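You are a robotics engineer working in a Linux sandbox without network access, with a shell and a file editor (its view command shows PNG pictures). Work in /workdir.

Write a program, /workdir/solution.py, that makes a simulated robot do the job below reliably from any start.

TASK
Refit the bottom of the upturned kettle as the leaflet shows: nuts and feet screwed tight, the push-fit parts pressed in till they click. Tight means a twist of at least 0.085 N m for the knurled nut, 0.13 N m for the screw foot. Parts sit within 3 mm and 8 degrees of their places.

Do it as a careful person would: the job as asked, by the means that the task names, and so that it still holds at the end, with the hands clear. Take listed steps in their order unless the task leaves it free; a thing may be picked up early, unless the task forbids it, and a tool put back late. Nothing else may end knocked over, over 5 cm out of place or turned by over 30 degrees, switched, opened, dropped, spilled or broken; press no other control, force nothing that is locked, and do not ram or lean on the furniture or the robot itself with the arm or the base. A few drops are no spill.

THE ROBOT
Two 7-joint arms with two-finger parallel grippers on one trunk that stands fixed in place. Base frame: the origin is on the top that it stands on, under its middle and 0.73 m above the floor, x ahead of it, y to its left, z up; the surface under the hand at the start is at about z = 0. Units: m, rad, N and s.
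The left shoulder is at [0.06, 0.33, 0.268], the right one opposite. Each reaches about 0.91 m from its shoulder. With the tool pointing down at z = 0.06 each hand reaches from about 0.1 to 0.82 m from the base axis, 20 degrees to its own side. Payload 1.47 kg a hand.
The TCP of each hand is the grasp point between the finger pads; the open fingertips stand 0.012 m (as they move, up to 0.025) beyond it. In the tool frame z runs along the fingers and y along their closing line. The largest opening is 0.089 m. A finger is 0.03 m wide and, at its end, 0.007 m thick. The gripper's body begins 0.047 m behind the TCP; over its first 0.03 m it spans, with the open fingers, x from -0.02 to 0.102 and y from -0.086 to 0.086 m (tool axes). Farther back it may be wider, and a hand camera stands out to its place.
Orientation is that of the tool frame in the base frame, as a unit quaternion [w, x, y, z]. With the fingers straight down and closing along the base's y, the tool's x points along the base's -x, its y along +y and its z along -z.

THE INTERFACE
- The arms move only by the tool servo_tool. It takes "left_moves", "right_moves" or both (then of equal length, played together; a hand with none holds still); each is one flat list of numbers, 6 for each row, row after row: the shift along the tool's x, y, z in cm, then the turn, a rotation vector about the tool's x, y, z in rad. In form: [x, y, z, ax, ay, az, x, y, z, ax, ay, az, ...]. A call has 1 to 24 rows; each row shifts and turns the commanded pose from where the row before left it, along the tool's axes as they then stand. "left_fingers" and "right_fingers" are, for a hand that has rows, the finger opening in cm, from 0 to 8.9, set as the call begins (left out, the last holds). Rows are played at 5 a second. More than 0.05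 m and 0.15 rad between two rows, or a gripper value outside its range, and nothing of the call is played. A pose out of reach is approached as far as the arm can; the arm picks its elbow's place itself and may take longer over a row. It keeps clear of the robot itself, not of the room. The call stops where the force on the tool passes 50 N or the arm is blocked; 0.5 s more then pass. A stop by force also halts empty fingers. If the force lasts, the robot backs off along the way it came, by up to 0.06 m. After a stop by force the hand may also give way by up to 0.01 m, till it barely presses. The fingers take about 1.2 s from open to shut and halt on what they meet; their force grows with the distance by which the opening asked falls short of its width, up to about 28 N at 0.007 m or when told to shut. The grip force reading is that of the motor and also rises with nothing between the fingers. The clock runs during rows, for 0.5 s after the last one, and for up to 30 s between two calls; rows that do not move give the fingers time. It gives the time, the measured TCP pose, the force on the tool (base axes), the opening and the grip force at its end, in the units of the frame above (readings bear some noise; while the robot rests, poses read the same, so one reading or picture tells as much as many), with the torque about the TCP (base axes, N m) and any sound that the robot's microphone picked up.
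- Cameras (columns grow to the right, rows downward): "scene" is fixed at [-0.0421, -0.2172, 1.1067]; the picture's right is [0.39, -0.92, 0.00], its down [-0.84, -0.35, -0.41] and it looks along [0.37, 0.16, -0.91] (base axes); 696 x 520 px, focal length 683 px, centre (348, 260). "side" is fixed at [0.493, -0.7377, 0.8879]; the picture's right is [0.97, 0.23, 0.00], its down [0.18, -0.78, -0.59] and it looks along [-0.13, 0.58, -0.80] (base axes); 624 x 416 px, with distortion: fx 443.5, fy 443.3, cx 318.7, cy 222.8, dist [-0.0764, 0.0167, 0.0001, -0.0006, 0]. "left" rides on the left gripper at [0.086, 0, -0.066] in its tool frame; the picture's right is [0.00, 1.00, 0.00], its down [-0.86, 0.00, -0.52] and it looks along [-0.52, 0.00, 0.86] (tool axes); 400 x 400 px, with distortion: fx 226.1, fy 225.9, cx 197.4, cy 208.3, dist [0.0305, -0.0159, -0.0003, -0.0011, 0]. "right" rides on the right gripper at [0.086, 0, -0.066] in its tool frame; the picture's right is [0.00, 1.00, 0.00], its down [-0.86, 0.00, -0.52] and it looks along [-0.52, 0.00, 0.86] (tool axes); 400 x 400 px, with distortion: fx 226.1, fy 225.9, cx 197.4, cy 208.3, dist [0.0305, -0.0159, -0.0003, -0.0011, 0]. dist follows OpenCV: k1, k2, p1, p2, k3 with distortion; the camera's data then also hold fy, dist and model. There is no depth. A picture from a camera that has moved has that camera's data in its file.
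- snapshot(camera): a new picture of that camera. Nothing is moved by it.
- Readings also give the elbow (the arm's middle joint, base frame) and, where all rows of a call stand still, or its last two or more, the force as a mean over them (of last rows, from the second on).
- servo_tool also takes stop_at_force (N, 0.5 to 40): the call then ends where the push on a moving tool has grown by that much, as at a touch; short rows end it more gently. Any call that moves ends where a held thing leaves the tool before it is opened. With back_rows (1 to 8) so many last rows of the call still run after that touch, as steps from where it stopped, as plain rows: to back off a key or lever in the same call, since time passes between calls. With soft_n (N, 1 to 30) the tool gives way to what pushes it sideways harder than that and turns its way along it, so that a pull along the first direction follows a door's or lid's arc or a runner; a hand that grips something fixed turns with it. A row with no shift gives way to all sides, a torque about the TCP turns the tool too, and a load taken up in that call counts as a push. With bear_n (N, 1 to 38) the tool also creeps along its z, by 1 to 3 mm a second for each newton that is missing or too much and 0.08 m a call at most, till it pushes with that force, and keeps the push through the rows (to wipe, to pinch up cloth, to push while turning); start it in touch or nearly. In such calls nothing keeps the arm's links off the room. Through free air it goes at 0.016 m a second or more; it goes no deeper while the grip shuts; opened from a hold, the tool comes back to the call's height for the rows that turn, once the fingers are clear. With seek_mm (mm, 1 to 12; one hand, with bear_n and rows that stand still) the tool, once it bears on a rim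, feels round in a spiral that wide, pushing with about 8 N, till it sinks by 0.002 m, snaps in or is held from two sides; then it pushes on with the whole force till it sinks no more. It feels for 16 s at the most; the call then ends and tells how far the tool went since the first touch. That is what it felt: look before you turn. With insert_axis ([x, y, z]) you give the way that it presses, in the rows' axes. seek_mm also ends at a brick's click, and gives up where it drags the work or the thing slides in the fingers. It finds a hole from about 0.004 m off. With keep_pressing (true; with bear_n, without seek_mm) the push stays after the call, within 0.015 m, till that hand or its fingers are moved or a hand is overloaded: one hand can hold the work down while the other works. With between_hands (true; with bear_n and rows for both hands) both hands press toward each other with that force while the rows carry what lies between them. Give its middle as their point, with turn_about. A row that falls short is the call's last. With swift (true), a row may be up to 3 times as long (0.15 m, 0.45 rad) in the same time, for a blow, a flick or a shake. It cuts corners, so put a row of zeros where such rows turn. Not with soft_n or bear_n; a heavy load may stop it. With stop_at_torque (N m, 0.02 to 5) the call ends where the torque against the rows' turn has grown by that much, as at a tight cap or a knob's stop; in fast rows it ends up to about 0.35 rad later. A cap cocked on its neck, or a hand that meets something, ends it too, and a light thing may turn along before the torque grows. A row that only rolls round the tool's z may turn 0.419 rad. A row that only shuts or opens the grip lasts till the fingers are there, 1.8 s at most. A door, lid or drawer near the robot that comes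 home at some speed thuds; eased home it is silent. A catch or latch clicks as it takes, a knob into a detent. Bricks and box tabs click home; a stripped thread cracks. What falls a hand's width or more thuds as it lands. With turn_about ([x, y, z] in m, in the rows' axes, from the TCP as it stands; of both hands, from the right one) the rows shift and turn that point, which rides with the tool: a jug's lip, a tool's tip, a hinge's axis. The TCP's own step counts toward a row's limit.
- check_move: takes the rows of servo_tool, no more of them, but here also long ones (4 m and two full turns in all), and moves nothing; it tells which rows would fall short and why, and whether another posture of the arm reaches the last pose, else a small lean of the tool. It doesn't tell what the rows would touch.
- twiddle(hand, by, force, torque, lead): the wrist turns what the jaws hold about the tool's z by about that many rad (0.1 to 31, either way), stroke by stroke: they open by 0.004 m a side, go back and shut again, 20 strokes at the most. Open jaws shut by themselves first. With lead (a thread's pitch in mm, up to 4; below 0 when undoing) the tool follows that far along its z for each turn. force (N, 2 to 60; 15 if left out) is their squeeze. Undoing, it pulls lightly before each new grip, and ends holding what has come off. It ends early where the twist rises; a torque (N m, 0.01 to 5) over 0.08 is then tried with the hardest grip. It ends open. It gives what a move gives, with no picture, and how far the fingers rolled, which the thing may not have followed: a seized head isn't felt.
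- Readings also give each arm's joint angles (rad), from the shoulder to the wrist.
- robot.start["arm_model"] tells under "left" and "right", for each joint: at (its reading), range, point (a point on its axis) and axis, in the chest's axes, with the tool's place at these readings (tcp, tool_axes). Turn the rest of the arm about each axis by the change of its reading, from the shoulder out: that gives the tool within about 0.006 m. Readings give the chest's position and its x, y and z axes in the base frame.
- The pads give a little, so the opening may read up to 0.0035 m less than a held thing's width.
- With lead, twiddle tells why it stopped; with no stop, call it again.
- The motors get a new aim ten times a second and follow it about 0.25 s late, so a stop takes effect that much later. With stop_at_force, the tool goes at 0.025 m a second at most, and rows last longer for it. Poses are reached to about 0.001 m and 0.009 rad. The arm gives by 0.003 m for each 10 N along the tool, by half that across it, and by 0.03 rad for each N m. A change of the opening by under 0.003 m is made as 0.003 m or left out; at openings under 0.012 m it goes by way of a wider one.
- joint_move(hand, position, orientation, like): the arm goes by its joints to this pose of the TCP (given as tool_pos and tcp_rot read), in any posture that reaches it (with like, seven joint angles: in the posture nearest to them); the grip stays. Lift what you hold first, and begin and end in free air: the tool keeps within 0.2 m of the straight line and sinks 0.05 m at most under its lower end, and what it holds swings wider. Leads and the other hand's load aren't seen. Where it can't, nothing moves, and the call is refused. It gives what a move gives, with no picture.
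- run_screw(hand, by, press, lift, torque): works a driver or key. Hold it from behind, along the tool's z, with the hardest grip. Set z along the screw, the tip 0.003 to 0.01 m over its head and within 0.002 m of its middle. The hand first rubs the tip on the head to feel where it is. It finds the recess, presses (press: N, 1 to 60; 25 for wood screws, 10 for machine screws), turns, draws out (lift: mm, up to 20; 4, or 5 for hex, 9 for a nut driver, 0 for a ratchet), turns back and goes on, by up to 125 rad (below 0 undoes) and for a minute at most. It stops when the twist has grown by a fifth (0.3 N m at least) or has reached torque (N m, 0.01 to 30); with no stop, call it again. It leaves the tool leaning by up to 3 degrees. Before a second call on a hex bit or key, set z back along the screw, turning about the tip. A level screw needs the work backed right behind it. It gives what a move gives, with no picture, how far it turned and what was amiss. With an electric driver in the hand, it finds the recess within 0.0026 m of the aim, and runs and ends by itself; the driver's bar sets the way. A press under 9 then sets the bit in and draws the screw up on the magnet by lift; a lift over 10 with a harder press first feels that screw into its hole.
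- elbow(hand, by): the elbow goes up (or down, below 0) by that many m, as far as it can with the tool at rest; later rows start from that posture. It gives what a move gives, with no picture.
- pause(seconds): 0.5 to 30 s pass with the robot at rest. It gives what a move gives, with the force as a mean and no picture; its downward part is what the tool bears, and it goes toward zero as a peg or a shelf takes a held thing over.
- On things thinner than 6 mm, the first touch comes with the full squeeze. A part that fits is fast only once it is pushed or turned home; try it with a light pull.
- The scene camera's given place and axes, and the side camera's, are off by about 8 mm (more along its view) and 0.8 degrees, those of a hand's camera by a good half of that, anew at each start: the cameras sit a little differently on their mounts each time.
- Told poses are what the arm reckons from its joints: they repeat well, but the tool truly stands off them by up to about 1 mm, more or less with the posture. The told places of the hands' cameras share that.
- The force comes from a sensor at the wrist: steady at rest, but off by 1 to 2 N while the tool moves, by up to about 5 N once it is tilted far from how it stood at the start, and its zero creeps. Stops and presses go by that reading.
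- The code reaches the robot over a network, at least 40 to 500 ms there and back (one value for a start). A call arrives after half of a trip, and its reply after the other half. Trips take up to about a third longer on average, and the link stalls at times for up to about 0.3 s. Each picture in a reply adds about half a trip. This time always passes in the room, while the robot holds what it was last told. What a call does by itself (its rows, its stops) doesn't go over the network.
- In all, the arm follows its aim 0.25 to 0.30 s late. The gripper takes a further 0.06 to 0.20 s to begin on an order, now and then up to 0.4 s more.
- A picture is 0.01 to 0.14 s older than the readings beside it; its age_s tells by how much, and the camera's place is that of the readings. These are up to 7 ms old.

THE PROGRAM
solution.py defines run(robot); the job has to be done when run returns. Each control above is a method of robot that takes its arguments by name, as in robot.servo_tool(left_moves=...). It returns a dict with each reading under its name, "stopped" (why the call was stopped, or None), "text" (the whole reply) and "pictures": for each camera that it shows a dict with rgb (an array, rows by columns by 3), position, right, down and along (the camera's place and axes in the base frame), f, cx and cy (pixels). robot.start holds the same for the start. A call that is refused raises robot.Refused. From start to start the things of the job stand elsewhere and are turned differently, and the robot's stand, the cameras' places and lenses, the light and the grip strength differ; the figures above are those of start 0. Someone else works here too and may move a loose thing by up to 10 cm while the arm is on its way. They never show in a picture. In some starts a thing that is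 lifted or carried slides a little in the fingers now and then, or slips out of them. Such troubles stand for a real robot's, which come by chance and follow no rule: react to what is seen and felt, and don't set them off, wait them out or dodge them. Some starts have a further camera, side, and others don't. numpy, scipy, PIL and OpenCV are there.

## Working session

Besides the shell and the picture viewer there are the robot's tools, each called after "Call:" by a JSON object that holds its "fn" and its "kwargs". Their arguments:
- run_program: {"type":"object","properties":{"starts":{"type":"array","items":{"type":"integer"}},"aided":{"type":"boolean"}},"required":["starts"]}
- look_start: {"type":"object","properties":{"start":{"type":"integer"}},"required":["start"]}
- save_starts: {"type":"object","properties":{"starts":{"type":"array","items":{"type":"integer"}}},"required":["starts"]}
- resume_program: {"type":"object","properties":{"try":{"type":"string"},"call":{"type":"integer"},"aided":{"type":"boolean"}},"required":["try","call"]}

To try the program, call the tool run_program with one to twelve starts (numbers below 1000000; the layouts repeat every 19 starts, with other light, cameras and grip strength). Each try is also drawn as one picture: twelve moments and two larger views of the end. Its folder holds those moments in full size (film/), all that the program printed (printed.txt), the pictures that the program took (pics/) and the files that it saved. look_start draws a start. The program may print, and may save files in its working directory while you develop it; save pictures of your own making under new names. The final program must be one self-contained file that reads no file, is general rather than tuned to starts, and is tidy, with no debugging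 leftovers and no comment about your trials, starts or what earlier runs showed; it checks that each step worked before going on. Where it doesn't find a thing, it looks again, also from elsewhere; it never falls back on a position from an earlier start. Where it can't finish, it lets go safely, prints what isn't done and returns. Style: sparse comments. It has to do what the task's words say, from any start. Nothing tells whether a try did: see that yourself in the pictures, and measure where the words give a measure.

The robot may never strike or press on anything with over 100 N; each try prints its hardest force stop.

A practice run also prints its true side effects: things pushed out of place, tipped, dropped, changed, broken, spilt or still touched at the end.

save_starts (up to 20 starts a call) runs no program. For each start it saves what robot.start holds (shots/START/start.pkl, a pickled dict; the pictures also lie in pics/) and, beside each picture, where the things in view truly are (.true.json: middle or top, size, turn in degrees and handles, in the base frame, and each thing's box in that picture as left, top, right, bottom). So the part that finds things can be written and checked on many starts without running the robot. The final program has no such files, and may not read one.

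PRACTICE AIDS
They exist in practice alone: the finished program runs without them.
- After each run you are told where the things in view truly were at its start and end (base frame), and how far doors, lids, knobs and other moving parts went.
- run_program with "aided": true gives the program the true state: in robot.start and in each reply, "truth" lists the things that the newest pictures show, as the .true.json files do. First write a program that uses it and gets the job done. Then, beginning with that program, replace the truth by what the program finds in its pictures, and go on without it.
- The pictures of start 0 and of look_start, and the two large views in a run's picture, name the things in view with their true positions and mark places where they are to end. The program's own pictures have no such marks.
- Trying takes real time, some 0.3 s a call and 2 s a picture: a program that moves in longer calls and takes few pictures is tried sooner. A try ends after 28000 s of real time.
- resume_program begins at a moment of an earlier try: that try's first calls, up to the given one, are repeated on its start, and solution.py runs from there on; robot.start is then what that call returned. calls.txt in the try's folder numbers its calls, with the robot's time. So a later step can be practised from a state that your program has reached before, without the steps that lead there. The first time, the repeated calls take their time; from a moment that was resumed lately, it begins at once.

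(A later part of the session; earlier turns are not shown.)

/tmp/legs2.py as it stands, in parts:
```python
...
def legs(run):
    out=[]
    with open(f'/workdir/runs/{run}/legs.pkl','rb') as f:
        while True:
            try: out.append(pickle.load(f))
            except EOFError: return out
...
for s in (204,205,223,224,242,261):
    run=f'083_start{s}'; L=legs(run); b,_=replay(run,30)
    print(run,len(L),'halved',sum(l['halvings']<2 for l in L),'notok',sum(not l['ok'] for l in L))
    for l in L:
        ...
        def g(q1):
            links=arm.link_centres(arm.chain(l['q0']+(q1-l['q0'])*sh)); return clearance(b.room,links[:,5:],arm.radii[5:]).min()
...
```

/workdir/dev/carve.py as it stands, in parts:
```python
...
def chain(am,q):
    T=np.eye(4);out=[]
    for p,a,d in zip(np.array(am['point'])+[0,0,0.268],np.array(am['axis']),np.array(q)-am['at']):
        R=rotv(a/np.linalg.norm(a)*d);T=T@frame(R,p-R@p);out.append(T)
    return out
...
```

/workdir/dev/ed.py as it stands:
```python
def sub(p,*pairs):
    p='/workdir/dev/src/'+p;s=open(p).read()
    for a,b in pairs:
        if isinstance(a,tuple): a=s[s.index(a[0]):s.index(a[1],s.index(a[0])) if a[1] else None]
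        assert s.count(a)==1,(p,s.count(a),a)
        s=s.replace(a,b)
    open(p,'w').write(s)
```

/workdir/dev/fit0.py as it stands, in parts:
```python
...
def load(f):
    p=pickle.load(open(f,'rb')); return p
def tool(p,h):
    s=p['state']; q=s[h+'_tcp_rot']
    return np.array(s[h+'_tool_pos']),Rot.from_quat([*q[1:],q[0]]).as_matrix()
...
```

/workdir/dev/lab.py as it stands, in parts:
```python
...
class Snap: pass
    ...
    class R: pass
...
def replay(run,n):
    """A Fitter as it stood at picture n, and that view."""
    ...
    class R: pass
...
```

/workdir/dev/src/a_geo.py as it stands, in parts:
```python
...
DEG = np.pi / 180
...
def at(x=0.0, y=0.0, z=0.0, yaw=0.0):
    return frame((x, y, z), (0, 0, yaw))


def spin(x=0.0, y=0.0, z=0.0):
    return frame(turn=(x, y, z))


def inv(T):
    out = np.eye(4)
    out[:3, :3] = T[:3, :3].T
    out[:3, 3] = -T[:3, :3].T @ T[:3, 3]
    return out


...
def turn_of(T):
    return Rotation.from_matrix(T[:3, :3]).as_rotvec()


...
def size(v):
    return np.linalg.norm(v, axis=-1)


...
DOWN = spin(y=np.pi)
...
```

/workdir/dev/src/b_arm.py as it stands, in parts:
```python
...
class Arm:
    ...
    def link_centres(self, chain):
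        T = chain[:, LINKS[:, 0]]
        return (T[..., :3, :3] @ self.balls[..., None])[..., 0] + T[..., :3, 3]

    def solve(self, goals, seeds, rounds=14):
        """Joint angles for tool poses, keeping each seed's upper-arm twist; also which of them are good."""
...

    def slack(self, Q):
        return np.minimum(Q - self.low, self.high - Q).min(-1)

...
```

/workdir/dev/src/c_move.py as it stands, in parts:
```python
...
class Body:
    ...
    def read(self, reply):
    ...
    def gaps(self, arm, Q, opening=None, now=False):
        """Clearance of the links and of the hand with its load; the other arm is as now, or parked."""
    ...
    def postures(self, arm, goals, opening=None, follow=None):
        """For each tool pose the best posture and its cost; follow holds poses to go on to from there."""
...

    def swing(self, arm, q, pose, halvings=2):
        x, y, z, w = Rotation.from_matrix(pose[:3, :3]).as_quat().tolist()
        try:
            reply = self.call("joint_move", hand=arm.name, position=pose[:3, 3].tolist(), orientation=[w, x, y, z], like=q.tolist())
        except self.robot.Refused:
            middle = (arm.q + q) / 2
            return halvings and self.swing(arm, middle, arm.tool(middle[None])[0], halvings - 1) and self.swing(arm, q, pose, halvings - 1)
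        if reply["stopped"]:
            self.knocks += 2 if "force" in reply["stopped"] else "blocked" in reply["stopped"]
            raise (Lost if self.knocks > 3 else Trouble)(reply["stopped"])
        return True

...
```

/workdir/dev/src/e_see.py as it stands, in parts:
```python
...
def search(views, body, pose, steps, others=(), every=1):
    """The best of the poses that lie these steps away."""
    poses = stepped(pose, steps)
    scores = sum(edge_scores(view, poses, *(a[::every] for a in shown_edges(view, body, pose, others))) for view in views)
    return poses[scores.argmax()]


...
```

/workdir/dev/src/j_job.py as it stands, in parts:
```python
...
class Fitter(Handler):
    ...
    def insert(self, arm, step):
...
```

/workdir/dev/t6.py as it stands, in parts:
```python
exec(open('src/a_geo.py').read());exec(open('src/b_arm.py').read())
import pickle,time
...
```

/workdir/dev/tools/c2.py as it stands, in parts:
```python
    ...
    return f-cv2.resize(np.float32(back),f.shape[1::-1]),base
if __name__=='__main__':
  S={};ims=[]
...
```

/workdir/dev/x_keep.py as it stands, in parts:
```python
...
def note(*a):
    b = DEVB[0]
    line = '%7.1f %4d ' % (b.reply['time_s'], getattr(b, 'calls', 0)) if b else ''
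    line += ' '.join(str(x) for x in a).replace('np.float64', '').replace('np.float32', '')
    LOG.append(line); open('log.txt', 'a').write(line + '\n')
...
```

```bash
cd /workdir && grep -h STOPPED runs/083_*/log.txt | cut -c1-250; grep -h WALLS runs/082_*/log.txt | cut -c1-220; cat > /tmp/legs3.py <<'E'
exec(open('/tmp/legs2.py').read().split('rows=[]')[0])
for s in (204,205,223,224,242,261):
    run=f'083_start{s}'; L=legs(run); b,_=replay(run,30)
    for i,l in enumerate(L):
        m=np.abs(l['q1']-l['q0']).max()
        if l['halvings']<2 or (i and L[i-1]['halvings']<2):
            arm=b.arms[l['hand']=='right'];sh=np.linspace(0,1,30)[:,None];P=arm.tool(l['q0']+(l['like']-l['q0'])*sh)[:,:3,3]
            print(s,l['call'],l['hand'][0],l['halvings'],'dt',round(l['t1']-l['t0'],1),'exp',round(1+1.11*m,1),'sink',round(min(P[[0,-1],2])-P[:,2].min(),3),'off',size(P-P[0]-(P[-1]-P[0])*sh).max().round(3),round(l['opening'],3),'\n   ',l['q0'],'\n   ',l['like'],'\n   ',l['q1'])
arm=b.arms[0]; print(arm.low,arm.high)
q0=np.array([1.881,0.031,-0.942,2.419,-0.93,1.393,2.475]);q1=np.array([0.867,0.613,-0.407,1.93,-0.307,1.546,2.677])
sh=np.linspace(0,1,9)[:,None];print(arm.tool(q0+(q1-q0)*sh)[:,:3,3]); print(b.arms[1].tool(q0[None])[0], b.arms[0].tool(q0[None])[0])
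E
python3 /tmp/legs3.py; cat runs/081_start204/calls.txt | tail -4
```

```text
  716.4  390 STOPPED stopped (left hand): the held thing left the tool; the commanded pose is now the measured one [0.604, 0.091, -0.161, 2.354, 0.059, 1.131, 0.054] [0.464, 0.284, 0.0, 2.149, -0.036, 1.336, -0.041]
  843.3  454 STOPPED stopped in row 3 (left hand): the held thing left the tool; the commanded pose is now the measured one [0.307, -0.12, 0.005, 2.63, 0.003, 0.63, -0.218] 0
 1723.4  945 STOPPED stopped in row 1 (right hand): the held thing left the tool; the commanded pose is now the measured one [0.51, -0.112, 0.138, 2.225, 0.01, 1.021, 2.211] 0
 1802.9  985 STOPPED stopped (right hand): the held thing left the tool; the commanded pose is now the measured one [-0.351, 0.101, 0.182, 2.016, -0.241, 1.086, -1.26] [-0.044, 0.463, 0.0, 1.876, -0.288, 1.272, -0.421]
 1977.3 1081 STOPPED stopped in row 3 (right hand): the held thing left the tool; the commanded pose is now the measured one [0.286, -0.843, -0.838, 2.899, -0.716, 1.023, 2.423] 0
 2009.7 1095 STOPPED stopped in row 3 (right hand): the held thing left the tool; the commanded pose is now the measured one [0.374, -0.935, -0.923, 2.899, -0.808, 1.091, 1.997] 0
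 1259.2  843 STOPPED stopped in row 1 (left hand): the held thing left the tool; the commanded pose is now the measured one [0.799, 0.204, 0.061, 1.847, -0.012, 1.086, -0.724] 0
 1431.0  926 STOPPED stopped in row 1 (left hand): the held thing left the tool; the commanded pose is now the measured one [0.698, 0.312, 0.108, 1.702, -0.038, 1.124, -0.766] 0
 1292.6  851 STOPPED stopped in row 1 (left hand): the held thing left the tool; the commanded pose is now the measured one [0.75, 0.208, 0.11, 1.845, -0.024, 1.087, -0.7] 0
   10.3    8 WALLS [(0.66, array([0.838, 0.202]), (-0.5)), (0.51, array([0.37 , 0.537]), (89.0)), (0.1, array([ 0.37 , -0.288]), (-88.5))]
   88.2   52 WALLS [(0.77, array([0.832, 0.199]), (0.4)), (0.57, array([0.373, 0.546]), (89.9)), (0.19, array([ 0.365, -0.291]), (-88.1))]
   10.4    8 WALLS [(0.67, array([0.782, 0.288]), (-0.5)), (0.49, array([0.309, 0.59 ]), (89.5)), (0.19, array([ 0.335, -0.147]), (-92.0))]
   89.3   50 WALLS [(0.79, array([0.781, 0.295]), (0.2)), (0.51, array([0.298, 0.592]), (90.7)), (0.17, array([ 0.347, -0.159]), (-90.3))]
   10.3    8 WALLS [(0.59, array([0.829, 0.315]), (-0.9)), (0.71, array([0.356, 0.592]), (91.1)), (0.05, array([ 0.346, -0.051]), (-90.9))]
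   88.3   52 WALLS [(0.68, array([0.835, 0.327]), (-0.1)), (0.66, array([0.349, 0.595]), (89.9)), (0.07, array([0.357, 0.073]), (-85.6))]
    9.1    8 WALLS [(0.58, array([0.847, 0.246]), (-2.0)), (0.59, array([0.37 , 0.652]), (90.0)), (0.21, array([ 0.403, -0.292]), (-92.0))]
   79.4   52 WALLS [(0.66, array([0.84 , 0.348]), (-1.0)), (0.65, array([0.373, 0.643]), (89.5)), (0.07, array([0.373, 0.   ]), (-89.0))]
    9.9    8 WALLS [(0.59, array([0.825, 0.246]), (-0.1)), (0.67, array([0.356, 0.537]), (90.4)), (0.14, array([ 0.375, -0.248]), (-86.1))]
   86.8   52 WALLS [(0.64, array([0.831, 0.25 ]), (0.4)), (0.64, array([0.351, 0.545]), (90.4)), (0.17, array([ 0.371, -0.257]), (-85.1))]
   11.3    8 WALLS [(0.64, array([0.838, 0.252]), (0.4)), (0.63, array([0.368, 0.546]), (89.4)), (0.1, array([ 0.388, -0.252]), (-87.1))]
   96.8   52 WALLS [(0.63, array([0.832, 0.27 ]), (-0.1)), (0.61, array([0.353, 0.545]), (90.4)), (0.15, array([ 0.368, -0.067]), (-91.6))]
204 167 r 1 dt 6.9 exp 1.5 sink 0.0 off 0.014 0.014 
    [ 1.25   0.972 -0.319  1.473 -1.33  -0.771  1.   ] 
    [ 1.243  0.859 -0.319  1.323 -1.04  -0.275  0.889] 
    [ 1.243  0.866 -0.332  1.297 -1.115 -0.281  0.97 ]
204 168 r 1 dt 1.7 exp 1.6 sink 0.0 off 0.015 0.014 
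    [ 1.243  0.866 -0.332  1.297 -1.115 -0.281  0.97 ] 
    [ 1.236  0.747 -0.319  1.173 -0.75   0.22   0.779] 
    [ 1.243  0.75  -0.328  1.168 -0.735  0.227  0.766]
204 168 r 2 dt 8.6 exp 2.1 sink 0.0 off 0.051 0.014 
    [ 1.25   0.972 -0.319  1.473 -1.33  -0.771  1.   ] 
    [ 1.236  0.747 -0.319  1.173 -0.75   0.22   0.779] 
    [ 1.243  0.75  -0.328  1.168 -0.735  0.227  0.766]
223 186 r 0 dt 6.1 exp 1.5 sink 0.0 off 0.006 0.014 
    [ 1.26   0.988 -0.335  1.454 -1.323 -0.782  1.023] 
    [ 1.248  0.905 -0.251  1.45  -1.162 -0.328  0.76 ] 
    [ 1.23   0.897 -0.216  1.471 -1.11  -0.316  0.686]
223 187 r 0 dt 1.4 exp 1.5 sink 0.0 off 0.006 0.014 
    [ 1.23   0.897 -0.216  1.471 -1.11  -0.316  0.686] 
    [ 1.236  0.822 -0.168  1.447 -1.     0.126  0.497] 
    [ 1.244  0.824 -0.18   1.449 -0.991  0.12   0.496]
223 187 r 1 dt 7.5 exp 2.0 sink 0.0 off 0.026 0.014 
    [ 1.26   0.988 -0.335  1.454 -1.323 -0.782  1.023] 
    [ 1.236  0.822 -0.168  1.447 -1.     0.126  0.497] 
    [ 1.244  0.824 -0.18   1.449 -0.991  0.12   0.496]
223 188 r 1 dt 2.0 exp 2.0 sink 0.0 off 0.027 0.014 
    [ 1.244  0.824 -0.18   1.449 -0.991  0.12   0.496] 
    [ 1.212  0.657  0.     1.44  -0.677  1.035 -0.03 ] 
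    [ 1.185  0.654  0.035  1.443 -0.698  1.038 -0.021]
223 188 r 2 dt 9.5 exp 3.0 sink 0.0 off 0.104 0.014 
    [ 1.26   0.988 -0.335  1.454 -1.323 -0.782  1.023] 
    [ 1.212  0.657  0.     1.44  -0.677  1.035 -0.03 ] 
    [ 1.185  0.654  0.035  1.443 -0.698  1.038 -0.021]
261 156 r 1 dt 6.2 exp 1.5 sink 0.0 off 0.033 0.014 
    [ 1.25   0.998 -0.333  1.428 -1.353 -0.796  1.026] 
    [ 1.066  0.55  -0.211  1.433 -0.988 -0.342  0.793] 
    [ 1.105  0.56  -0.284  1.407 -1.054 -0.363  0.899]
261 157 r 1 dt 2.7 exp 1.5 sink 0.0 off 0.031 0.014 
    [ 1.105  0.56  -0.284  1.407 -1.054 -0.363  0.899] 
    [ 0.882  0.102 -0.089  1.438 -0.622  0.112  0.561] 
    [ 0.867  0.103 -0.075  1.44  -0.642  0.108  0.581]
261 157 r 2 dt 8.9 exp 2.0 sink 0.0 off 0.115 0.014 
    [ 1.25   0.998 -0.333  1.428 -1.353 -0.796  1.026] 
    [ 0.882  0.102 -0.089  1.438 -0.622  0.112  0.561] 
    [ 0.867  0.103 -0.075  1.44  -0.642  0.108  0.581]
261 905 r 1 dt 2.9 exp 2.9 sink 0.0 off 0.002 0.072 
    [-0.579  0.536  0.709  1.902  0.909  0.963 -2.107] 
    [-0.406  0.55   0.529  1.869  0.694  0.881 -0.408] 
    [-0.4    0.548  0.522  1.873  0.709  0.878 -0.421]
261 906 r 1 dt 2.7 exp 2.9 sink 0.0 off 0.003 0.072 
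    [-0.4    0.548  0.522  1.873  0.709  0.878 -0.421] 
    [-0.233  0.564  0.35   1.835  0.479  0.799  1.291] 
    [-0.222  0.564  0.335  1.831  0.49   0.806  1.279]
261 906 r 2 dt 5.6 exp 4.8 sink 0.0 off 0.01 0.072 
    [-0.579  0.536  0.709  1.902  0.909  0.963 -2.107] 
    [-0.233  0.564  0.35   1.835  0.479  0.799  1.291] 
    [-0.222  0.564  0.335  1.831  0.49   0.806  1.279]
[-3.054 -2.025 -3.054 -0.052 -3.054 -1.658 -3.054] [3.054 2.059 3.054 3.159 3.054 3.107 3.054]
[[0.394 0.189 0.175]
 [0.401 0.202 0.178]
 [0.406 0.214 0.176]
 [0.41  0.225 0.169]
 [0.412 0.235 0.157]
 [0.413 0.245 0.141]
 [0.413 0.254 0.121]
 [0.411 0.261 0.099]
 [0.407 0.268 0.074]]
[[ 0.261 -0.854  0.45   0.394]
 [-0.422 -0.52  -0.743 -0.189]
 [ 0.868  0.004 -0.496  0.175]
 [ 0.     0.     0.     1.   ]] [[ 0.261  0.854  0.45   0.394]
 [ 0.422 -0.52   0.743  0.189]
 [ 0.868 -0.004 -0.496  0.175]
 [ 0.     0.     0.     1.   ]]
892 1604.5 s servo_tool
893 1606.9 s servo_tool
894 1608.5 s servo_tool
895 1612.3 s joint_move
```

```bash
cd /workdir && grep -h "STOPPED stopped (" runs/*/log.txt | wc -l; cat > /tmp/legs4.py <<'E'
exec(open('/tmp/legs2.py').read().split('rows=[]')[0])
run='083_start204'; L=legs(run); b,_=replay(run,30)
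for l in L:
    if not l['ok']:
        arm=b.arms[l['hand']=='right']
        T0,T1,T=arm.tool(np.array([l['q0'],l['like'],l['q1']]))
        print(l['q0'],l['like'],l['q1'],'share',(l['q1']-l['q0'])/(l['like']-l['q0']),l['t1']-l['t0'],sep='\n')
        print(T0[:3,3],T1[:3,3],T[:3,3]); print('z axes',T0[:3,2],T1[:3,2],T[:3,2])
        d=T1[:3,3]-T0[:3,3]; s=(T[:3,3]-T0[:3,3])@d/(d@d); print('cart share',s,'off',T[:3,3]-T0[:3,3]-s*d)
        print('turn',turn_of(inv(T0)@T1),turn_of(inv(T0)@T))
        sh=np.linspace(0,1,11)[:,None];print(arm.tool(l['q0']+(l['like']-l['q0'])*sh)[:,:3,3])
E
python3 /tmp/legs4.py; grep -n " 98[2-7] " runs/083_start204/calls_dev.txt | cut -c1-200
```

```text
59
[ 1.546  0.112 -0.389  2.325 -0.733  1.388  2.522]
[ 0.464  0.284  0.     2.149 -0.036  1.336 -0.041]
[ 0.604  0.091 -0.161  2.354  0.059  1.131  0.054]
share
[ 0.871 -0.122  0.586 -0.164  1.136  4.957  0.963]
4.0
[0.331 0.105 0.15 ] [0.36  0.189 0.081] [0.349 0.183 0.087]
z axes [ 0.453  0.671 -0.587] [-0.509  0.294 -0.809] [-0.395  0.143 -0.907]
cart share 0.906219093437664 off [-0.008  0.002 -0.001]
turn [-0.259 -1.241  1.616] [-0.36  -1.157  1.375]
[[0.331 0.105 0.15 ]
 [0.334 0.12  0.141]
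 [0.337 0.133 0.132]
 [0.339 0.145 0.124]
 [0.34  0.155 0.116]
 [0.341 0.164 0.108]
 [0.343 0.171 0.101]
 [0.345 0.177 0.094]
 [0.349 0.182 0.089]
 [0.353 0.185 0.084]
 [0.36  0.189 0.081]]
[-0.632  0.044  0.312  1.84  -0.016  1.26  -1.983]
[-0.044  0.463  0.     1.876 -0.288  1.272 -0.421]
[-0.351  0.101  0.182  2.016 -0.241  1.086 -1.26 ]
share
[  0.478   0.136   0.417   4.856   0.826 -14.852   0.463]
2.2000000000000455
[ 0.524 -0.488  0.281] [ 0.497 -0.41   0.076] [ 0.524 -0.453  0.196]
z axes [-0.001 -0.001 -1.   ] [-0.437 -0.252 -0.863] [-0.079 -0.183 -0.98 ]
cart share 0.4120586321227721 off [ 0.011  0.003 -0.   ]
turn [ 0.303 -0.467  1.112] [ 0.054 -0.193  0.456]
[[ 0.524 -0.488  0.281]
 [ 0.526 -0.48   0.259]
 [ 0.526 -0.472  0.237]
 [ 0.526 -0.464  0.216]
 [ 0.524 -0.455  0.194]
 [ 0.522 -0.447  0.173]
 [ 0.519 -0.438  0.152]
 [ 0.514 -0.43   0.132]
 [ 0.509 -0.423  0.112]
 [ 0.503 -0.416  0.094]
 [ 0.497 -0.41   0.076]]
879: 1794.6  983 servo r p [ 446.4 -371.6   73.4] w 72.0 g 27.4 F [ 1.8  0.2 -1. ] M [0.04 0.16 0.17] {'right_moves': 3} | None | None
880: 1800.7  984 joint r p [ 524.6 -486.7  280.8] w 72.0 g 27.4 F [ 0.  -0.1  0.5] M [-0.01 -0.03 -0.02] {} | None | None
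881: 1802.9  985 joint r p [ 525.  -452.7  195.9] w 38.4 g 1.5 F [ 0.3  2.9 -2.7] M [-0.34  0.02  0.04] {} | stopped (right hand): the held thing left the tool; the commanded pose is now the measured 
882: 1806.5  986 joint r p [ 542.3 -469.6  134.9] w 0.0 g 22.4 F [ 0.3 -0.4  0. ] M [ 0.03  0.02 -0.02] {} | None | None
883: 1808.0  987 pause r p [ 542.4 -469.7  134.9] w 0.0 g 22.4 F [ 0.2 -0.6  0. ] M [ 0.05  0.01 -0.02] {'seconds': 0.5} | None | None
```

```bash
cd /workdir && cat > /tmp/stops.py <<'E'
exec(open('/tmp/legs2.py').read().split('rows=[]')[0])
import re,ast
b,_=replay('083_start204',30)
S=[]
for f in sorted(glob.glob('runs/*/log.txt')):
    d=os.path.dirname(f)
    for line in open(f):
        m=re.match(r'\s*([\d.]+)\s+(\d+) STOPPED stopped \((\w+) hand\): (.*?);.*?(\[.*?\]) (\[.*?\])',line)
        if not m: continue
        t,n,h,why,q,like=float(m[1]),int(m[2]),m[3],m[4],np.array(ast.literal_eval(m[5])),np.array(ast.literal_eval(m[6]))
        arm=b.arms[h=='right']; T,G=arm.tool(np.array([q,like]))
        p0=q0=None;prev=''
        if os.path.exists(d+'/calls_dev.txt'):
            C=[l for l in open(d+'/calls_dev.txt') if l[:7].strip() and l.split()[1].isdigit() and int(l.split()[1])<n and l.split()[3]==h[0]]
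            p0=np.array(re.search(r'p \[(.*?)\]',C[-1])[1].split(),float)/1000;prev=C[-1].split()[2];t0=float(C[-1].split()[0])
        S.append(dict(d=d,h=h,q=q,like=like,p0=p0,t=t,t0=t0,n=n))
        print(d[5:],h[0],why[:12],prev,'g',T[2,:3].round(2),'goal g',G[2,:3].round(2),'p0',p0,'p',T[:3,3],'pg',G[:3,3],'dq',(like-q).round(2))
pickle.dump(S,open('/tmp/stops.pkl','wb'))
E
python3 /tmp/stops.py
```

```text
040_start78 r the held thi joint g [ 0.86 -0.   -0.51] goal g [ 0.87 -0.   -0.5 ] p0 [0.284 0.079 0.121] p [0.241 0.045 0.078] pg [0.24  0.045 0.078] dq [-0.    0.02 -0.   -0.03  0.01  0.02  0.  ]
040_start79 l the held thi servo g [-0.07  0.   -1.  ] goal g [-0. -0. -1.] p0 [0.474 0.26  0.082] p [0.537 0.187 0.31 ] pg [0.535 0.179 0.352] dq [-0.06 -0.04  0.1  -0.06 -0.05  0.04  0.22]
040_start83 r the held thi servo g [-0.04 -0.02 -1.  ] goal g [ 0.  0. -1.] p0 [ 0.473 -0.344  0.112] p [ 0.441 -0.369  0.259] pg [ 0.372 -0.381  0.419] dq [-0.1  -0.21  0.04 -0.28  0.01  0.45 -0.43]
040_start84 l the held thi servo g [ 0.    0.02 -1.  ] goal g [-0.01  0.   -1.  ] p0 [0.621 0.124 0.08 ] p [0.557 0.32  0.116] pg [0.523 0.357 0.119] dq [-0.04 -0.11 -0.03  0.13 -0.02 -0.02 -0.08]
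040_start84 l the held thi servo g [ 0.01  0.01 -1.  ] goal g [ 0.  0. -1.] p0 [0.506 0.228 0.078] p [0.47  0.078 0.23 ] pg [0.415 0.027 0.307] dq [ 0.18 -0.07 -0.03 -0.14 -0.    0.23  0.63]
040_start84 l the held thi joint g [ 0.81  0.   -0.59] goal g [-0.59  0.   -0.81] p0 [0.431 0.111 0.148] p [0.431 0.111 0.147] pg [0.521 0.168 0.08 ] dq [ 0.41  0.18 -0.34 -0.28 -0.46 -0.06  2.41]
040_start89 r the held thi servo g [-0.49  0.01 -0.87] goal g [ 0.  0. -1.] p0 [0.427 0.165 0.081] p [0.437 0.162 0.094] pg [0.313 0.079 0.34 ] dq [ 0.39 -0.51 -0.39 -0.18  1.02  0.83  2.91]
040_start89 r the held thi servo g [-0.45  0.   -0.89] goal g [-0.  0. -1.] p0 [0.42  0.177 0.081] p [0.42  0.165 0.119] pg [0.361 0.03  0.34 ] dq [ 0.24 -0.93 -0.44  0.73  0.34 -0.13  1.55]
040_start89 r the held thi servo g [ 0.01 -0.01 -1.  ] goal g [-0. -0. -1.] p0 [ 0.538 -0.401  0.111] p [ 0.504 -0.237  0.29 ] pg [ 0.5   -0.233  0.293] dq [ 0.03 -0.   -0.02 -0.01 -0.    0.02  0.04]
041_start104 r the held thi servo g [-0.   -0.02 -1.  ] goal g [ 0. -0. -1.] p0 [ 0.491 -0.342  0.111] p [ 0.467 -0.297  0.238] pg [ 0.425 -0.278  0.302] dq [ 0.11 -0.15 -0.04 -0.05 -0.01  0.22 -0.47]
041_start109 r the held thi servo g [-0.01 -0.01 -1.  ] goal g [ 0. -0. -1.] p0 [ 0.552 -0.091  0.081] p [ 0.537 -0.204  0.402] pg [ 0.536 -0.205  0.403] dq [ 0.01  0.01 -0.01 -0.01 -0.    0.02  0.  ]
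041_start109 r the held thi pause g [ 0.15  0.   -0.99] goal g [-0.  0. -1.] p0 [ 0.532 -0.427  0.2  ] p [ 0.538 -0.331  0.227] pg [ 0.375 -0.023  0.33 ] dq [ 0.7  -0.11  0.12 -0.21 -0.13  0.39  2.3 ]
041_start110 l the held thi servo g [ 0.4  -0.31 -0.86] goal g [ 0.23 -0.41 -0.89] p0 [0.286 0.203 0.079] p [0.279 0.079 0.121] pg [0.273 0.042 0.145] dq [ 0.04  0.05 -0.02 -0.13  0.13  0.07 -0.38]
055_start114 r the held thi servo g [ 0.    0.01 -1.  ] goal g [-0. -0. -1.] p0 [ 0.434 -0.388  0.112] p [ 0.486 -0.264  0.304] pg [ 0.482 -0.248  0.328] dq [ 0.01  0.    0.02 -0.07  0.01  0.08 -0.08]
055_start120 l the held thi servo g [ 0.81  0.   -0.59] goal g [ 0.51  0.   -0.86] p0 [0.506 0.143 0.079] p [0.506 0.143 0.078] pg [0.518 0.239 0.129] dq [-0.   -0.34 -0.04  0.2  -0.27 -0.3   0.44]
058_start128 l the held thi servo g [-0.    0.02 -1.  ] goal g [-0. -0. -1.] p0 [0.191 0.034 0.079] p [ 0.272 -0.005  0.197] pg [0.318 0.005 0.321] dq [-0.26 -0.    0.12 -0.37  0.03  0.38 -0.72]
058_start133 l the held thi servo g [ 0.47 -0.01 -0.88] goal g [-0. -0. -1.] p0 [0.346 0.288 0.079] p [0.409 0.198 0.142] pg [0.457 0.131 0.306] dq [-0.33 -0.18  0.25 -0.32  0.32  0.12 -1.31]
058_start133 l the held thi servo g [-0.08  0.   -1.  ] goal g [-0. -0. -1.] p0 [0.46  0.246 0.081] p [0.514 0.189 0.265] pg [0.514 0.175 0.307] dq [ 0.1  -0.06 -0.07 -0.04 -0.02  0.02  0.27]
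058_start134 l the held thi servo g [-0.05  0.   -1.  ] goal g [ 0. -0. -1.] p0 [0.394 0.331 0.081] p [0.542 0.384 0.279] pg [0.548 0.39  0.299] dq [ 0.26  0.03 -0.27 -0.08 -0.02  0.06  0.19]
058_start134 l the held thi servo g [-0.19 -0.   -0.98] goal g [-0.  0. -1.] p0 [0.394 0.352 0.081] p [0.46  0.221 0.223] pg [0.453 0.145 0.303] dq [ 0.5  -0.13 -0.21 -0.11 -0.22  0.06  0.96]
058_start134 l the held thi joint g [-0.23 -0.01 -0.97] goal g [-0.59  0.   -0.81] p0 [0.55  0.247 0.349] p [0.536 0.242 0.244] pg [0.463 0.24  0.081] dq [-0.15  0.4   0.24 -0.05 -0.15  0.17 -0.96]
058_start137 r the held thi servo g [ 0.15  0.02 -0.99] goal g [ 0.  0. -1.] p0 [ 0.506 -0.392  0.074] p [ 0.551 -0.407  0.358] pg [ 0.538 -0.405  0.419] dq [ 0.18  0.03 -0.11 -0.24 -0.15  0.23  0.29]
061_start138 r the held thi servo g [-0. -0. -1.] goal g [ 0.17 -0.   -0.98] p0 [ 0.573 -0.35   0.112] p [ 0.573 -0.351  0.112] pg [ 0.554 -0.326  0.2  ] dq [ 0.07 -0.29 -0.01  0.15 -0.04 -0.03  0.54]
061_start154 l the held thi servo g [ 0.    0.01 -1.  ] goal g [ 0. -0. -1.] p0 [0.399 0.402 0.086] p [0.449 0.311 0.138] pg [0.369 0.008 0.304] dq [ 0.5   0.04  0.26 -0.53  0.05  0.51 -0.46]
061_start155 r the held thi pause g [ 0.51  0.01 -0.86] goal g [-0. -0. -1.] p0 [0.171 0.129 0.073] p [0.24  0.114 0.216] pg [0.282 0.027 0.358] dq [ 0.33 -0.39 -0.3  -0.01 -0.45  0.14  1.4 ]
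066_start145 r the held thi servo g [-0.  0. -1.] goal g [-0. -0. -1.] p0 [ 0.505 -0.307  0.078] p [ 0.443 -0.201  0.332] pg [ 0.443 -0.201  0.332] dq [ 0.04 -0.01 -0.04  0.01 -0.01 -0.    0.01]
066_start160 l the held thi servo g [ 0. -0. -1.] goal g [-0. -0. -1.] p0 [ 0.497 -0.122  0.078] p [ 0.497 -0.122  0.118] pg [ 0.497 -0.122  0.118] dq [ 0.01  0.   -0.01 -0.01  0.01  0.01 -0.  ]
066_start165 r the held thi servo g [-0.32  0.   -0.95] goal g [-0.33  0.   -0.94] p0 [0.461 0.055 0.08 ] p [0.245 0.105 0.116] pg [0.221 0.103 0.12 ] dq [ 0.06 -0.03 -0.03  0.03  0.05  0.01  0.07]
066_start166 l the held thi joint g [-0.    0.01 -1.  ] goal g [-0. -0. -1.] p0 [0.491 0.102 0.101] p [0.47  0.257 0.091] pg [0.42  0.34  0.079] dq [-0.36 -0.13  0.16  0.2  -0.02 -0.07  0.25]
067_start168 r the held thi servo g [ 0.69 -0.01 -0.73] goal g [ 0.  0. -1.] p0 [ 0.344 -0.453  0.075] p [ 0.381 -0.521  0.13 ] pg [ 0.444 -0.575  0.398] dq [ 0.44 -0.34 -0.22 -0.53 -0.36  0.25  1.93]
067_start169 r the held thi joint g [-0.56  0.   -0.83] goal g [-0.59  0.   -0.81] p0 [0.329 0.075 0.412] p [0.209 0.015 0.093] pg [0.2   0.    0.076] dq [ 0.07  0.03 -0.06  0.04  0.04 -0.02  0.01]
067_start174 l the held thi servo g [ 0.  0. -1.] goal g [ 0.17 -0.   -0.98] p0 [ 0.264 -0.011  0.077] p [ 0.263 -0.011  0.077] pg [ 0.23  -0.021  0.134] dq [ 0.24 -0.2  -0.09  0.05 -0.24  0.08  0.72]
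067_start175 r the held thi joint g [-0.12  0.02 -0.99] goal g [-0.51  0.   -0.86] p0 [ 0.443 -0.504  0.357] p [ 0.49  -0.498  0.31 ] pg [ 0.519 -0.46   0.076] dq [ 0.1   0.62  0.   -0.19 -0.02  0.01  0.48]
083_start204 l the held thi joint g [-0.42  0.   -0.91] goal g [-0.59  0.   -0.81] p0 [0.331 0.105 0.15 ] p [0.349 0.183 0.087] pg [0.36  0.189 0.081] dq [-0.14  0.19  0.16 -0.21 -0.1   0.21 -0.1 ]
083_start204 r the held thi joint g [-0.2  -0.01 -0.98] goal g [-0.5  -0.   -0.86] p0 [ 0.525 -0.487  0.281] p [ 0.524 -0.453  0.196] pg [ 0.497 -0.41   0.076] dq [ 0.31  0.36 -0.18 -0.14 -0.05  0.19  0.84]
```

```bash
cd /workdir
cat > /tmp/legs5.py <<'E'
exec(open('/tmp/legs2.py').read().split('rows=[]')[0])
run='083_start204'; L=legs(run); b,_=replay(run,30)
def ik7(arm,G,Q,rounds=20):
    Q=Q.copy()
    for _ in range(rounds):
        ch=arm.chain(Q);T=ch[:,7]@arm.rest
        e=np.c_[G[:,:3,3]-T[:,:3,3],0.3*Rotation.from_matrix(G[:,:3,:3]@T[:,:3,:3].transpose(0,2,1)).as_rotvec()]
        ax=(ch[:,:7,:3,:3]@arm.axes[:,:,None])[...,0];pv=(ch[:,:7,:3,:3]@arm.pivots[:,:,None])[...,0]+ch[:,:7,:3,3]
        J=np.concatenate([np.cross(ax,T[:,None,:3,3]-pv),0.3*ax],-1)
        st=np.linalg.solve(J@J.transpose(0,2,1)+1e-4*np.eye(7),J@e[...,None])[...,0]
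        Q+=st*np.minimum(1,0.2/(np.abs(st).max(1,keepdims=True)+1e-9))
    return Q
def level(arm,q0,q1,n=101):
    sh=np.linspace(0,1,n)[:,None];Q=q0+(q1-q0)*sh;T=arm.tool(Q);g=T[:,2,:3]
    a=np.arccos(np.clip(g[0]@g[-1],-1,1))+1e-6
    want=(np.sin((1-sh)*a)*g[0]+np.sin(sh*a)*g[-1])/np.sin(a)
    c=np.cross(want,g);ang=np.arctan2(size(c),(want*g).sum(1))
    G=T.copy();G[:,:3,:3]=T[:,:3,:3]@Rotation.from_rotvec(c/(size(c)[:,None]+1e-9)*ang[:,None]).as_matrix()
    return Q,G,ang
if __name__=='__main__':
  for l in L:
    if not l['ok']:
        arm=b.arms[l['hand']=='right'];Q,G,ang=level(arm,l['q0'],l['like']);R=ik7(arm,G,Q);T=arm.tool(l['q1'][None])[0]
        i=np.abs(R-l['q1']).max(1).argmin();print('seen',l['q1'],'\nmodel',R[i],i,'ang',ang[i].round(2),ang.max().round(2),'pos err',G[i,:3,3]-T[:3,3],'rot err',turn_of(G[i]@inv(T)),'g',G[i,2,:3],T[2,:3])
        i=size(G[:,:3,3]-T[:3,3]).argmin();print(' by pos',i,R[i],G[i,:3,3]-T[:3,3],'rot err',turn_of(G[i]@inv(T)))
        i=size(G[:,2,:3]-T[2,:3]).argmin();print(' by g',i,R[i],G[i,:3,3]-T[:3,3],'rot err',turn_of(G[i]@inv(T)))
        print(' linear best',np.abs(Q-l['q1']).max(1).min())
E
python3 /tmp/legs5.py
```

```text
seen [ 0.604  0.091 -0.161  2.354  0.059  1.131  0.054] 
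model [ 0.532  0.047 -0.088  2.401  0.045  1.069  0.067] 84 ang 0.38 0.74 pos err [0.002 0.    0.   ] rot err [-0.019 -0.054  0.002] g [-0.368  0.    -0.93 ] [-0.421  0.001 -0.907]
 by pos 83 [ 0.54   0.032 -0.095  2.417  0.049  1.052  0.078] [ 0.001 -0.     0.001] rot err [-0.024 -0.069  0.016]
 by g 88 [ 0.506  0.106 -0.059  2.339  0.029  1.136  0.028] [ 0.004  0.002 -0.001] rot err [ 0.002  0.005 -0.051]
 linear best 0.20534910834824815
seen [-0.351  0.101  0.182  2.016 -0.241  1.086 -1.26 ] 
model [-0.371  0.098  0.195  2.014 -0.246  1.084 -1.258] 38 ang 0.19 0.2 pos err [ 0.001 -0.004  0.002] rot err [-0.005 -0.006 -0.005] g [-0.201 -0.001 -0.98 ] [-0.199 -0.009 -0.98 ]
 by pos 40 [-0.356  0.106  0.188  2.016 -0.257  1.084 -1.22 ] [ 0.    -0.002 -0.002] rot err [-0.014 -0.002 -0.03 ]
 by g 38 [-0.371  0.098  0.195  2.014 -0.246  1.084 -1.258] [ 0.001 -0.004  0.002] rot err [-0.005 -0.006 -0.005]
 linear best 0.17810033144613646
```

```bash
cd /workdir && cat > /tmp/legs6.py <<'E'
__name__='x'
exec(open('/tmp/legs5.py').read())
arm=b.arms[0]
q0=np.array([1.881,0.031,-0.942,2.419,-0.93,1.393,2.475]);qb=np.array([1.271,-0.534,-0.731,2.773,-1.204,0.927,1.923])
rng=np.random.default_rng(0);best=[]
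for it in range(150):
    G=at(rng.uniform(0.3,0.5),rng.uniform(0.15,0.35),0.076,rng.uniform(0,6.3))@spin(y=rng.choice([-30,30])*DEG)@DOWN
    if G[2,0]>0: continue
    (q,),(c,)=b.postures(arm,[G],0.072)
    if not np.isfinite(c): continue
    Q,GG,ang=level(arm,q0,q,41);R=ik7(arm,GG,Q);e=np.abs(R-qb).max(1)
    best.append((e.min(),np.abs(Q-qb).max(1).min(),q,R[e.argmin()],G[:3,3]))
for x in sorted(best,key=lambda x:x[0])[:3]: print(x)
print('linear best',min(x[1] for x in best),len(best))
# empty hand timing
E=[]
for f in sorted(glob.glob('runs/082_start*/legs.pkl')):
    L=[l for l in load(f) if 'dt' in l];m=np.array([np.abs(l['q1']-l['q0']).max() for l in L]);dt=np.array([l['dt'] for l in L]);off=np.median(dt-1.11*m)
    for l,mm,d in zip(L,m,dt):
        a=b.arms[l['hand']=='right'];Q,G,ang=level(a,l['q0'],l['q1'],21);R=ik7(a,G,Q,10)
        E.append((np.abs(np.diff(R,axis=0)).max(1).sum()-mm,d-off-1.11*mm,ang.max()))
E=np.array(E);print('empty: extra length, extra time, tilt');print(E[np.argsort(-E[:,0])[:12]].T)
print('held')
for s in (204,205,223,224,242,261):
    run=f'083_start{s}';C={int(l.split()[1]):l for l in open(f'runs/{run}/calls_dev.txt')}
    for l in legs(run):
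        if l['n']<12 or not l['ok'] or float(C[l['call']].split(' g ')[1].split()[0])<10: continue
        bb,_=replay(run,l['n']+1);a=bb.arms[l['hand']=='right']
        if not a.held: continue
        Q,G,ang=level(a,l['q0'],l['q1'],41)
        if ang.max()<0.25: continue
        R=ik7(a,G,Q);mm=np.abs(l['q1']-l['q0']).max();g0=bb.gaps(a,Q,now=True);g1=bb.gaps(a,R,now=True)
        print(s,l['call'],a.name[0],a.held.kind.name[:12].ljust(12),'tilt %.2f extra %.2f dt %.1f'%(ang.max(),np.abs(np.diff(R,axis=0)).max(1).sum()-mm,l['t1']-l['t0']-1-1.11*mm),'lin',np.min(g0,1),'lev',np.min(g1,1),'slack %.2f dq %.2f'%(a.slack(R).min(),np.abs(R-Q).max()))
E
python3 /tmp/legs6.py
```

```text
(np.float64(0.05296650668973979), np.float64(0.5683205892275125), array([ 0.213,  0.164,  0.   ,  2.35 , -0.642,  0.916, -0.78 ]), array([ 1.276, -0.482, -0.752,  2.728, -1.249,  0.925,  1.976]), array([0.46 , 0.335, 0.076]))
(np.float64(0.06342787492316576), np.float64(0.5690506355780544), array([ 0.198,  0.193,  0.   ,  2.312, -0.656,  0.908, -0.811]), array([ 1.275, -0.471, -0.756,  2.716, -1.246,  0.915,  1.964]), array([0.475, 0.338, 0.076]))
(np.float64(0.0638021748725115), np.float64(0.5745397759509046), array([ 0.582,  0.222,  0.   ,  2.243, -0.364,  1.121, -0.462]), array([ 1.307, -0.503, -0.712,  2.739, -1.14 ,  0.904,  1.899]), array([0.4  , 0.187, 0.076]))
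linear best 0.4812821853218563 67
empty: extra length, extra time, tilt
[[ 5.621  5.155  5.092  4.833  4.797  4.674  4.445  4.298  4.232  4.228  4.16   4.02 ]
 [ 0.807 -0.018 -0.023  0.225  0.038  0.003  0.03  -0.033 -0.05   0.066 -0.003  0.01 ]
 [ 0.709  0.419  0.483  0.666  0.344  0.606  0.845  0.741  0.488  0.181  0.43   0.43 ]]
held
204 169 r blue link    tilt 0.32 extra 0.01 dt 0.8 lin [0.043 0.045] lev [0.035 0.044] slack 1.18 dq 0.27
204 257 r red link     tilt 0.65 extra 0.24 dt 0.7 lin [0.06  0.013] lev [0.06  0.013] slack 1.22 dq 0.62
204 432 l pilot light  tilt 0.30 extra 0.04 dt 2.9 lin [0.051 0.014] lev [0.021 0.014] slack 0.41 dq 0.29
204 1027 r switch arm   tilt 0.40 extra 0.33 dt 4.0 lin [0.06  0.013] lev [0.06  0.013] slack 0.51 dq 0.36
205 225 l blue link    tilt 0.72 extra 0.53 dt 0.4 lin [0.06  0.012] lev [0.06  0.006] slack 0.53 dq 0.91
205 286 l red link     tilt 0.38 extra 0.07 dt -0.1 lin [0.018 0.012] lev [0.037 0.012] slack 0.44 dq 0.38
205 423 r pilot light  tilt 0.78 extra 0.57 dt 0.5 lin [0.06  0.013] lev [0.059 0.008] slack 0.38 dq 0.97
205 1014 l switch arm   tilt 0.40 extra 0.13 dt 2.4 lin [0.06  0.013] lev [0.06  0.013] slack 0.36 dq 0.44
223 188 r blue link    tilt 0.29 extra 2.02 dt 6.5 lin [0.06  0.017] lev [0.06  0.017] slack 0.76 dq 1.22
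223 272 l red link     tilt 0.34 extra 0.10 dt 3.5 lin [0.06  0.018] lev [0.06  0.018] slack 0.46 dq 0.36
223 392 r pilot light  tilt 0.38 extra 0.09 dt 2.9 lin [0.06  0.013] lev [0.06  0.013] slack 0.49 dq 0.38
224 184 l blue link    tilt 0.71 extra 0.54 dt 0.5 lin [0.06  0.012] lev [0.06 0.01] slack 0.57 dq 0.89
224 254 l red link     tilt 0.62 extra 0.33 dt 0.3 lin [0.06  0.013] lev [0.046 0.013] slack 0.39 dq 0.60
224 400 l pilot light  tilt 0.27 extra 0.00 dt 3.7 lin [0.037 0.011] lev [0.05  0.011] slack 0.50 dq 0.28
224 975 l switch arm   tilt 0.41 extra 0.14 dt 3.5 lin [0.06  0.012] lev [0.06  0.012] slack 0.37 dq 0.45
242 245 r red link     tilt 0.70 extra 0.29 dt 0.3 lin [0.053 0.013] lev [0.053 0.01 ] slack 1.07 dq 0.71
242 370 l pilot light  tilt 0.29 extra 0.09 dt 3.1 lin [0.055 0.012] lev [0.049 0.012] slack 0.38 dq 0.28
261 158 r blue link    tilt 0.31 extra 0.00 dt 1.8 lin [0.032 0.013] lev [0.06  0.013] slack 1.25 dq 0.33
261 241 l red link     tilt 0.34 extra 0.39 dt 3.6 lin [0.048 0.017] lev [0.048 0.017] slack 0.45 dq 0.35
261 242 l red link     tilt 0.51 extra 0.29 dt 0.2 lin [0.048 0.013] lev [0.035 0.013] slack 0.42 dq 0.55
261 369 l pilot light  tilt 0.42 extra 0.04 dt 3.0 lin [0.034 0.013] lev [0.021 0.013] slack 0.42 dq 0.43
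261 906 r switch arm   tilt 0.83 extra 0.37 dt 0.8 lin [0.06  0.013] lev [0.06  0.013] slack 0.94 dq 0.90
261 1279 r vent cap     tilt 0.79 extra 0.65 dt 3.0 lin [0.048 0.014] lev [0.048 0.012] slack 0.67 dq 1.04
261 1393 r vent cap     tilt 0.46 extra 0.52 dt 5.4 lin [0.06  0.013] lev [0.06  0.013] slack 0.42 dq 0.42
```

```bash
cd /workdir && grep -n "^def unit" -A3 dev/src/a_geo.py; grep -n "swing(\|\.hold(" dev/src/*.py | cut -c1-170
python3 - <<'E'
import sys; sys.path.insert(0,'dev')
from ed import sub
sub('c_move.py',('''    def swing(self, arm, q, pose, halvings=2):
        x, y, z, w = Rotation''','''    def swing(self, arm, q, pose, halvings=3):
        """A joint move. With a load it tilts the tool by the shortest way, so only short legs keep to the planned path."""
        def in_halves():
            middle = (arm.q + q) / 2
            return halvings and self.swing(arm, middle, arm.tool(middle[None])[0], halvings - 1) and self.swing(arm, q, pose, halvings - 1)

        if halvings and arm.held and arm.sway(q) > 0.09:
            return in_halves()
        x, y, z, w = Rotation'''),('''            middle = (arm.q + q) / 2
            return halvings and self.swing(arm, middle, arm.tool(middle[None])[0], halvings - 1) and self.swing(arm, q, pose, halvings - 1)
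        if reply["stopped"]:''','''            note("REFUSED", halvings, round(arm.sway(q), 2))  # DEV
            return in_halves()
        if reply["stopped"]:'''))
sub('b_arm.py',('''    def slack(self, Q):''','''    def sway(self, q):
        """How far the tool's tilt strays from the shortest way while the joints turn evenly to a posture."""
        up = self.tool(np.linspace(self.q, q, 9))[:, 2, :3]
        direct = np.linspace(up[0], up[-1], 9)
        return size(up - direct / size(direct)[:, None]).max()

    def slack(self, Q):'''))
E
cat > /tmp/legs7.py <<'E'
__name__='x'
exec(open('/tmp/legs5.py').read())
def pieces(a,q0,q1,h=3):
    a.q=q0
    if h and a.sway(q1)>0.09: m=(q0+q1)/2; return pieces(a,q0,m,h-1)+pieces(a,m,q1,h-1)
    return [(q0,q1)]
def shift(a,q0,q1):
    Q,G,ang=level(a,q0,q1,15);R=ik7(a,G,Q,10);return ang.max(),size(a.link_centres(a.chain(Q))-a.link_centres(a.chain(R)))[:,9:15].max()
a=b.arms[0];q0=np.array([1.881,0.031,-0.942,2.419,-0.93,1.393,2.475]);q1=np.array([ 0.213,  0.164,  0.   ,  2.35 , -0.642,  0.916, -0.78 ])
print('204',shift(a,q0,q1),[np.round(shift(a,*p),3) for p in pieces(a,q0,q1)])
out=[]
for s in (204,205,223,224,242,261):
    run=f'083_start{s}';C={int(l.split()[1]):l for l in open(f'runs/{run}/calls_dev.txt')};n=e=0
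    for l in legs(run):
        if l['n']<12 or not l['ok'] or l['halvings']<2 or float(C[l['call']].split(' g ')[1].split()[0])<5: continue
        a=b.arms[l['hand']=='right'];P=pieces(a,l['q0'],l['like']);n+=1;e+=len(P)-1
        out.append((l['opening'],len(P),*shift(a,l['q0'],l['like']),*np.max([shift(a,*p) for p in P],0)))
    print(s,n,'loaded legs, extra',e)
out=np.array(out);print(np.percentile(out[:,2:],[50,90,99,100],axis=0));print(out[out[:,0]<0.006]);print(np.bincount(out[:,1].astype(int)))
E
python3 /tmp/legs7.py
```

```text
dev/src/c_move.py:158:                if not self.swing(arm, q, T) or np.abs(arm.q - q).max() > 0.2:
dev/src/c_move.py:164:    def swing(self, arm, q, pose, halvings=2):
dev/src/c_move.py:170:            return halvings and self.swing(arm, middle, arm.tool(middle[None])[0], halvings - 1) and self.swing(arm, q, pose, halvings - 1)
dev/src/h_scene.py:102:            self.swing(arm, q, arm.pose @ inv(arm.tool(arm.q[None])[0]) @ arm.tool(q[None])[0])
dev/src/j_job.py:18:            arm.hold(None)
dev/src/j_job.py:83:        arm.hold(held)
dev/src/j_job.py:86:            arm.hold(None)
dev/src/j_job.py:126:        giver.hold(None)
dev/src/j_job.py:147:        arm.hold(None)
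dev/src/j_job.py:288:        arm.hold(None)
dev/src/j_job.py:319:        arm.hold(held)
dev/src/j_job.py:403:        arm.hold(None)
dev/src/j_job.py:497:        arm.hold(held)
204 (np.float64(0.8448269519627197), np.float64(0.21716539687707118)) [array([0.04 , 0.013]), array([0.044, 0.013]), array([0.046, 0.012]), array([0.045, 0.01 ])]
204 59 loaded legs, extra 14
205 54 loaded legs, extra 11
223 53 loaded legs, extra 10
224 54 loaded legs, extra 14
242 52 loaded legs, extra 8
261 62 loaded legs, extra 18
[[0.005 0.    0.005 0.   ]
 [0.142 0.021 0.053 0.01 ]
 [0.713 0.143 0.088 0.02 ]
 [0.83  0.17  0.09  0.093]]
[[0.    1.    0.046 0.009 0.046 0.009]
 [0.    1.    0.    0.    0.    0.   ]
 [0.    1.    0.003 0.001 0.003 0.001]
 [0.    1.    0.001 0.    0.001 0.   ]]
[  0 290  24   9  11]
```

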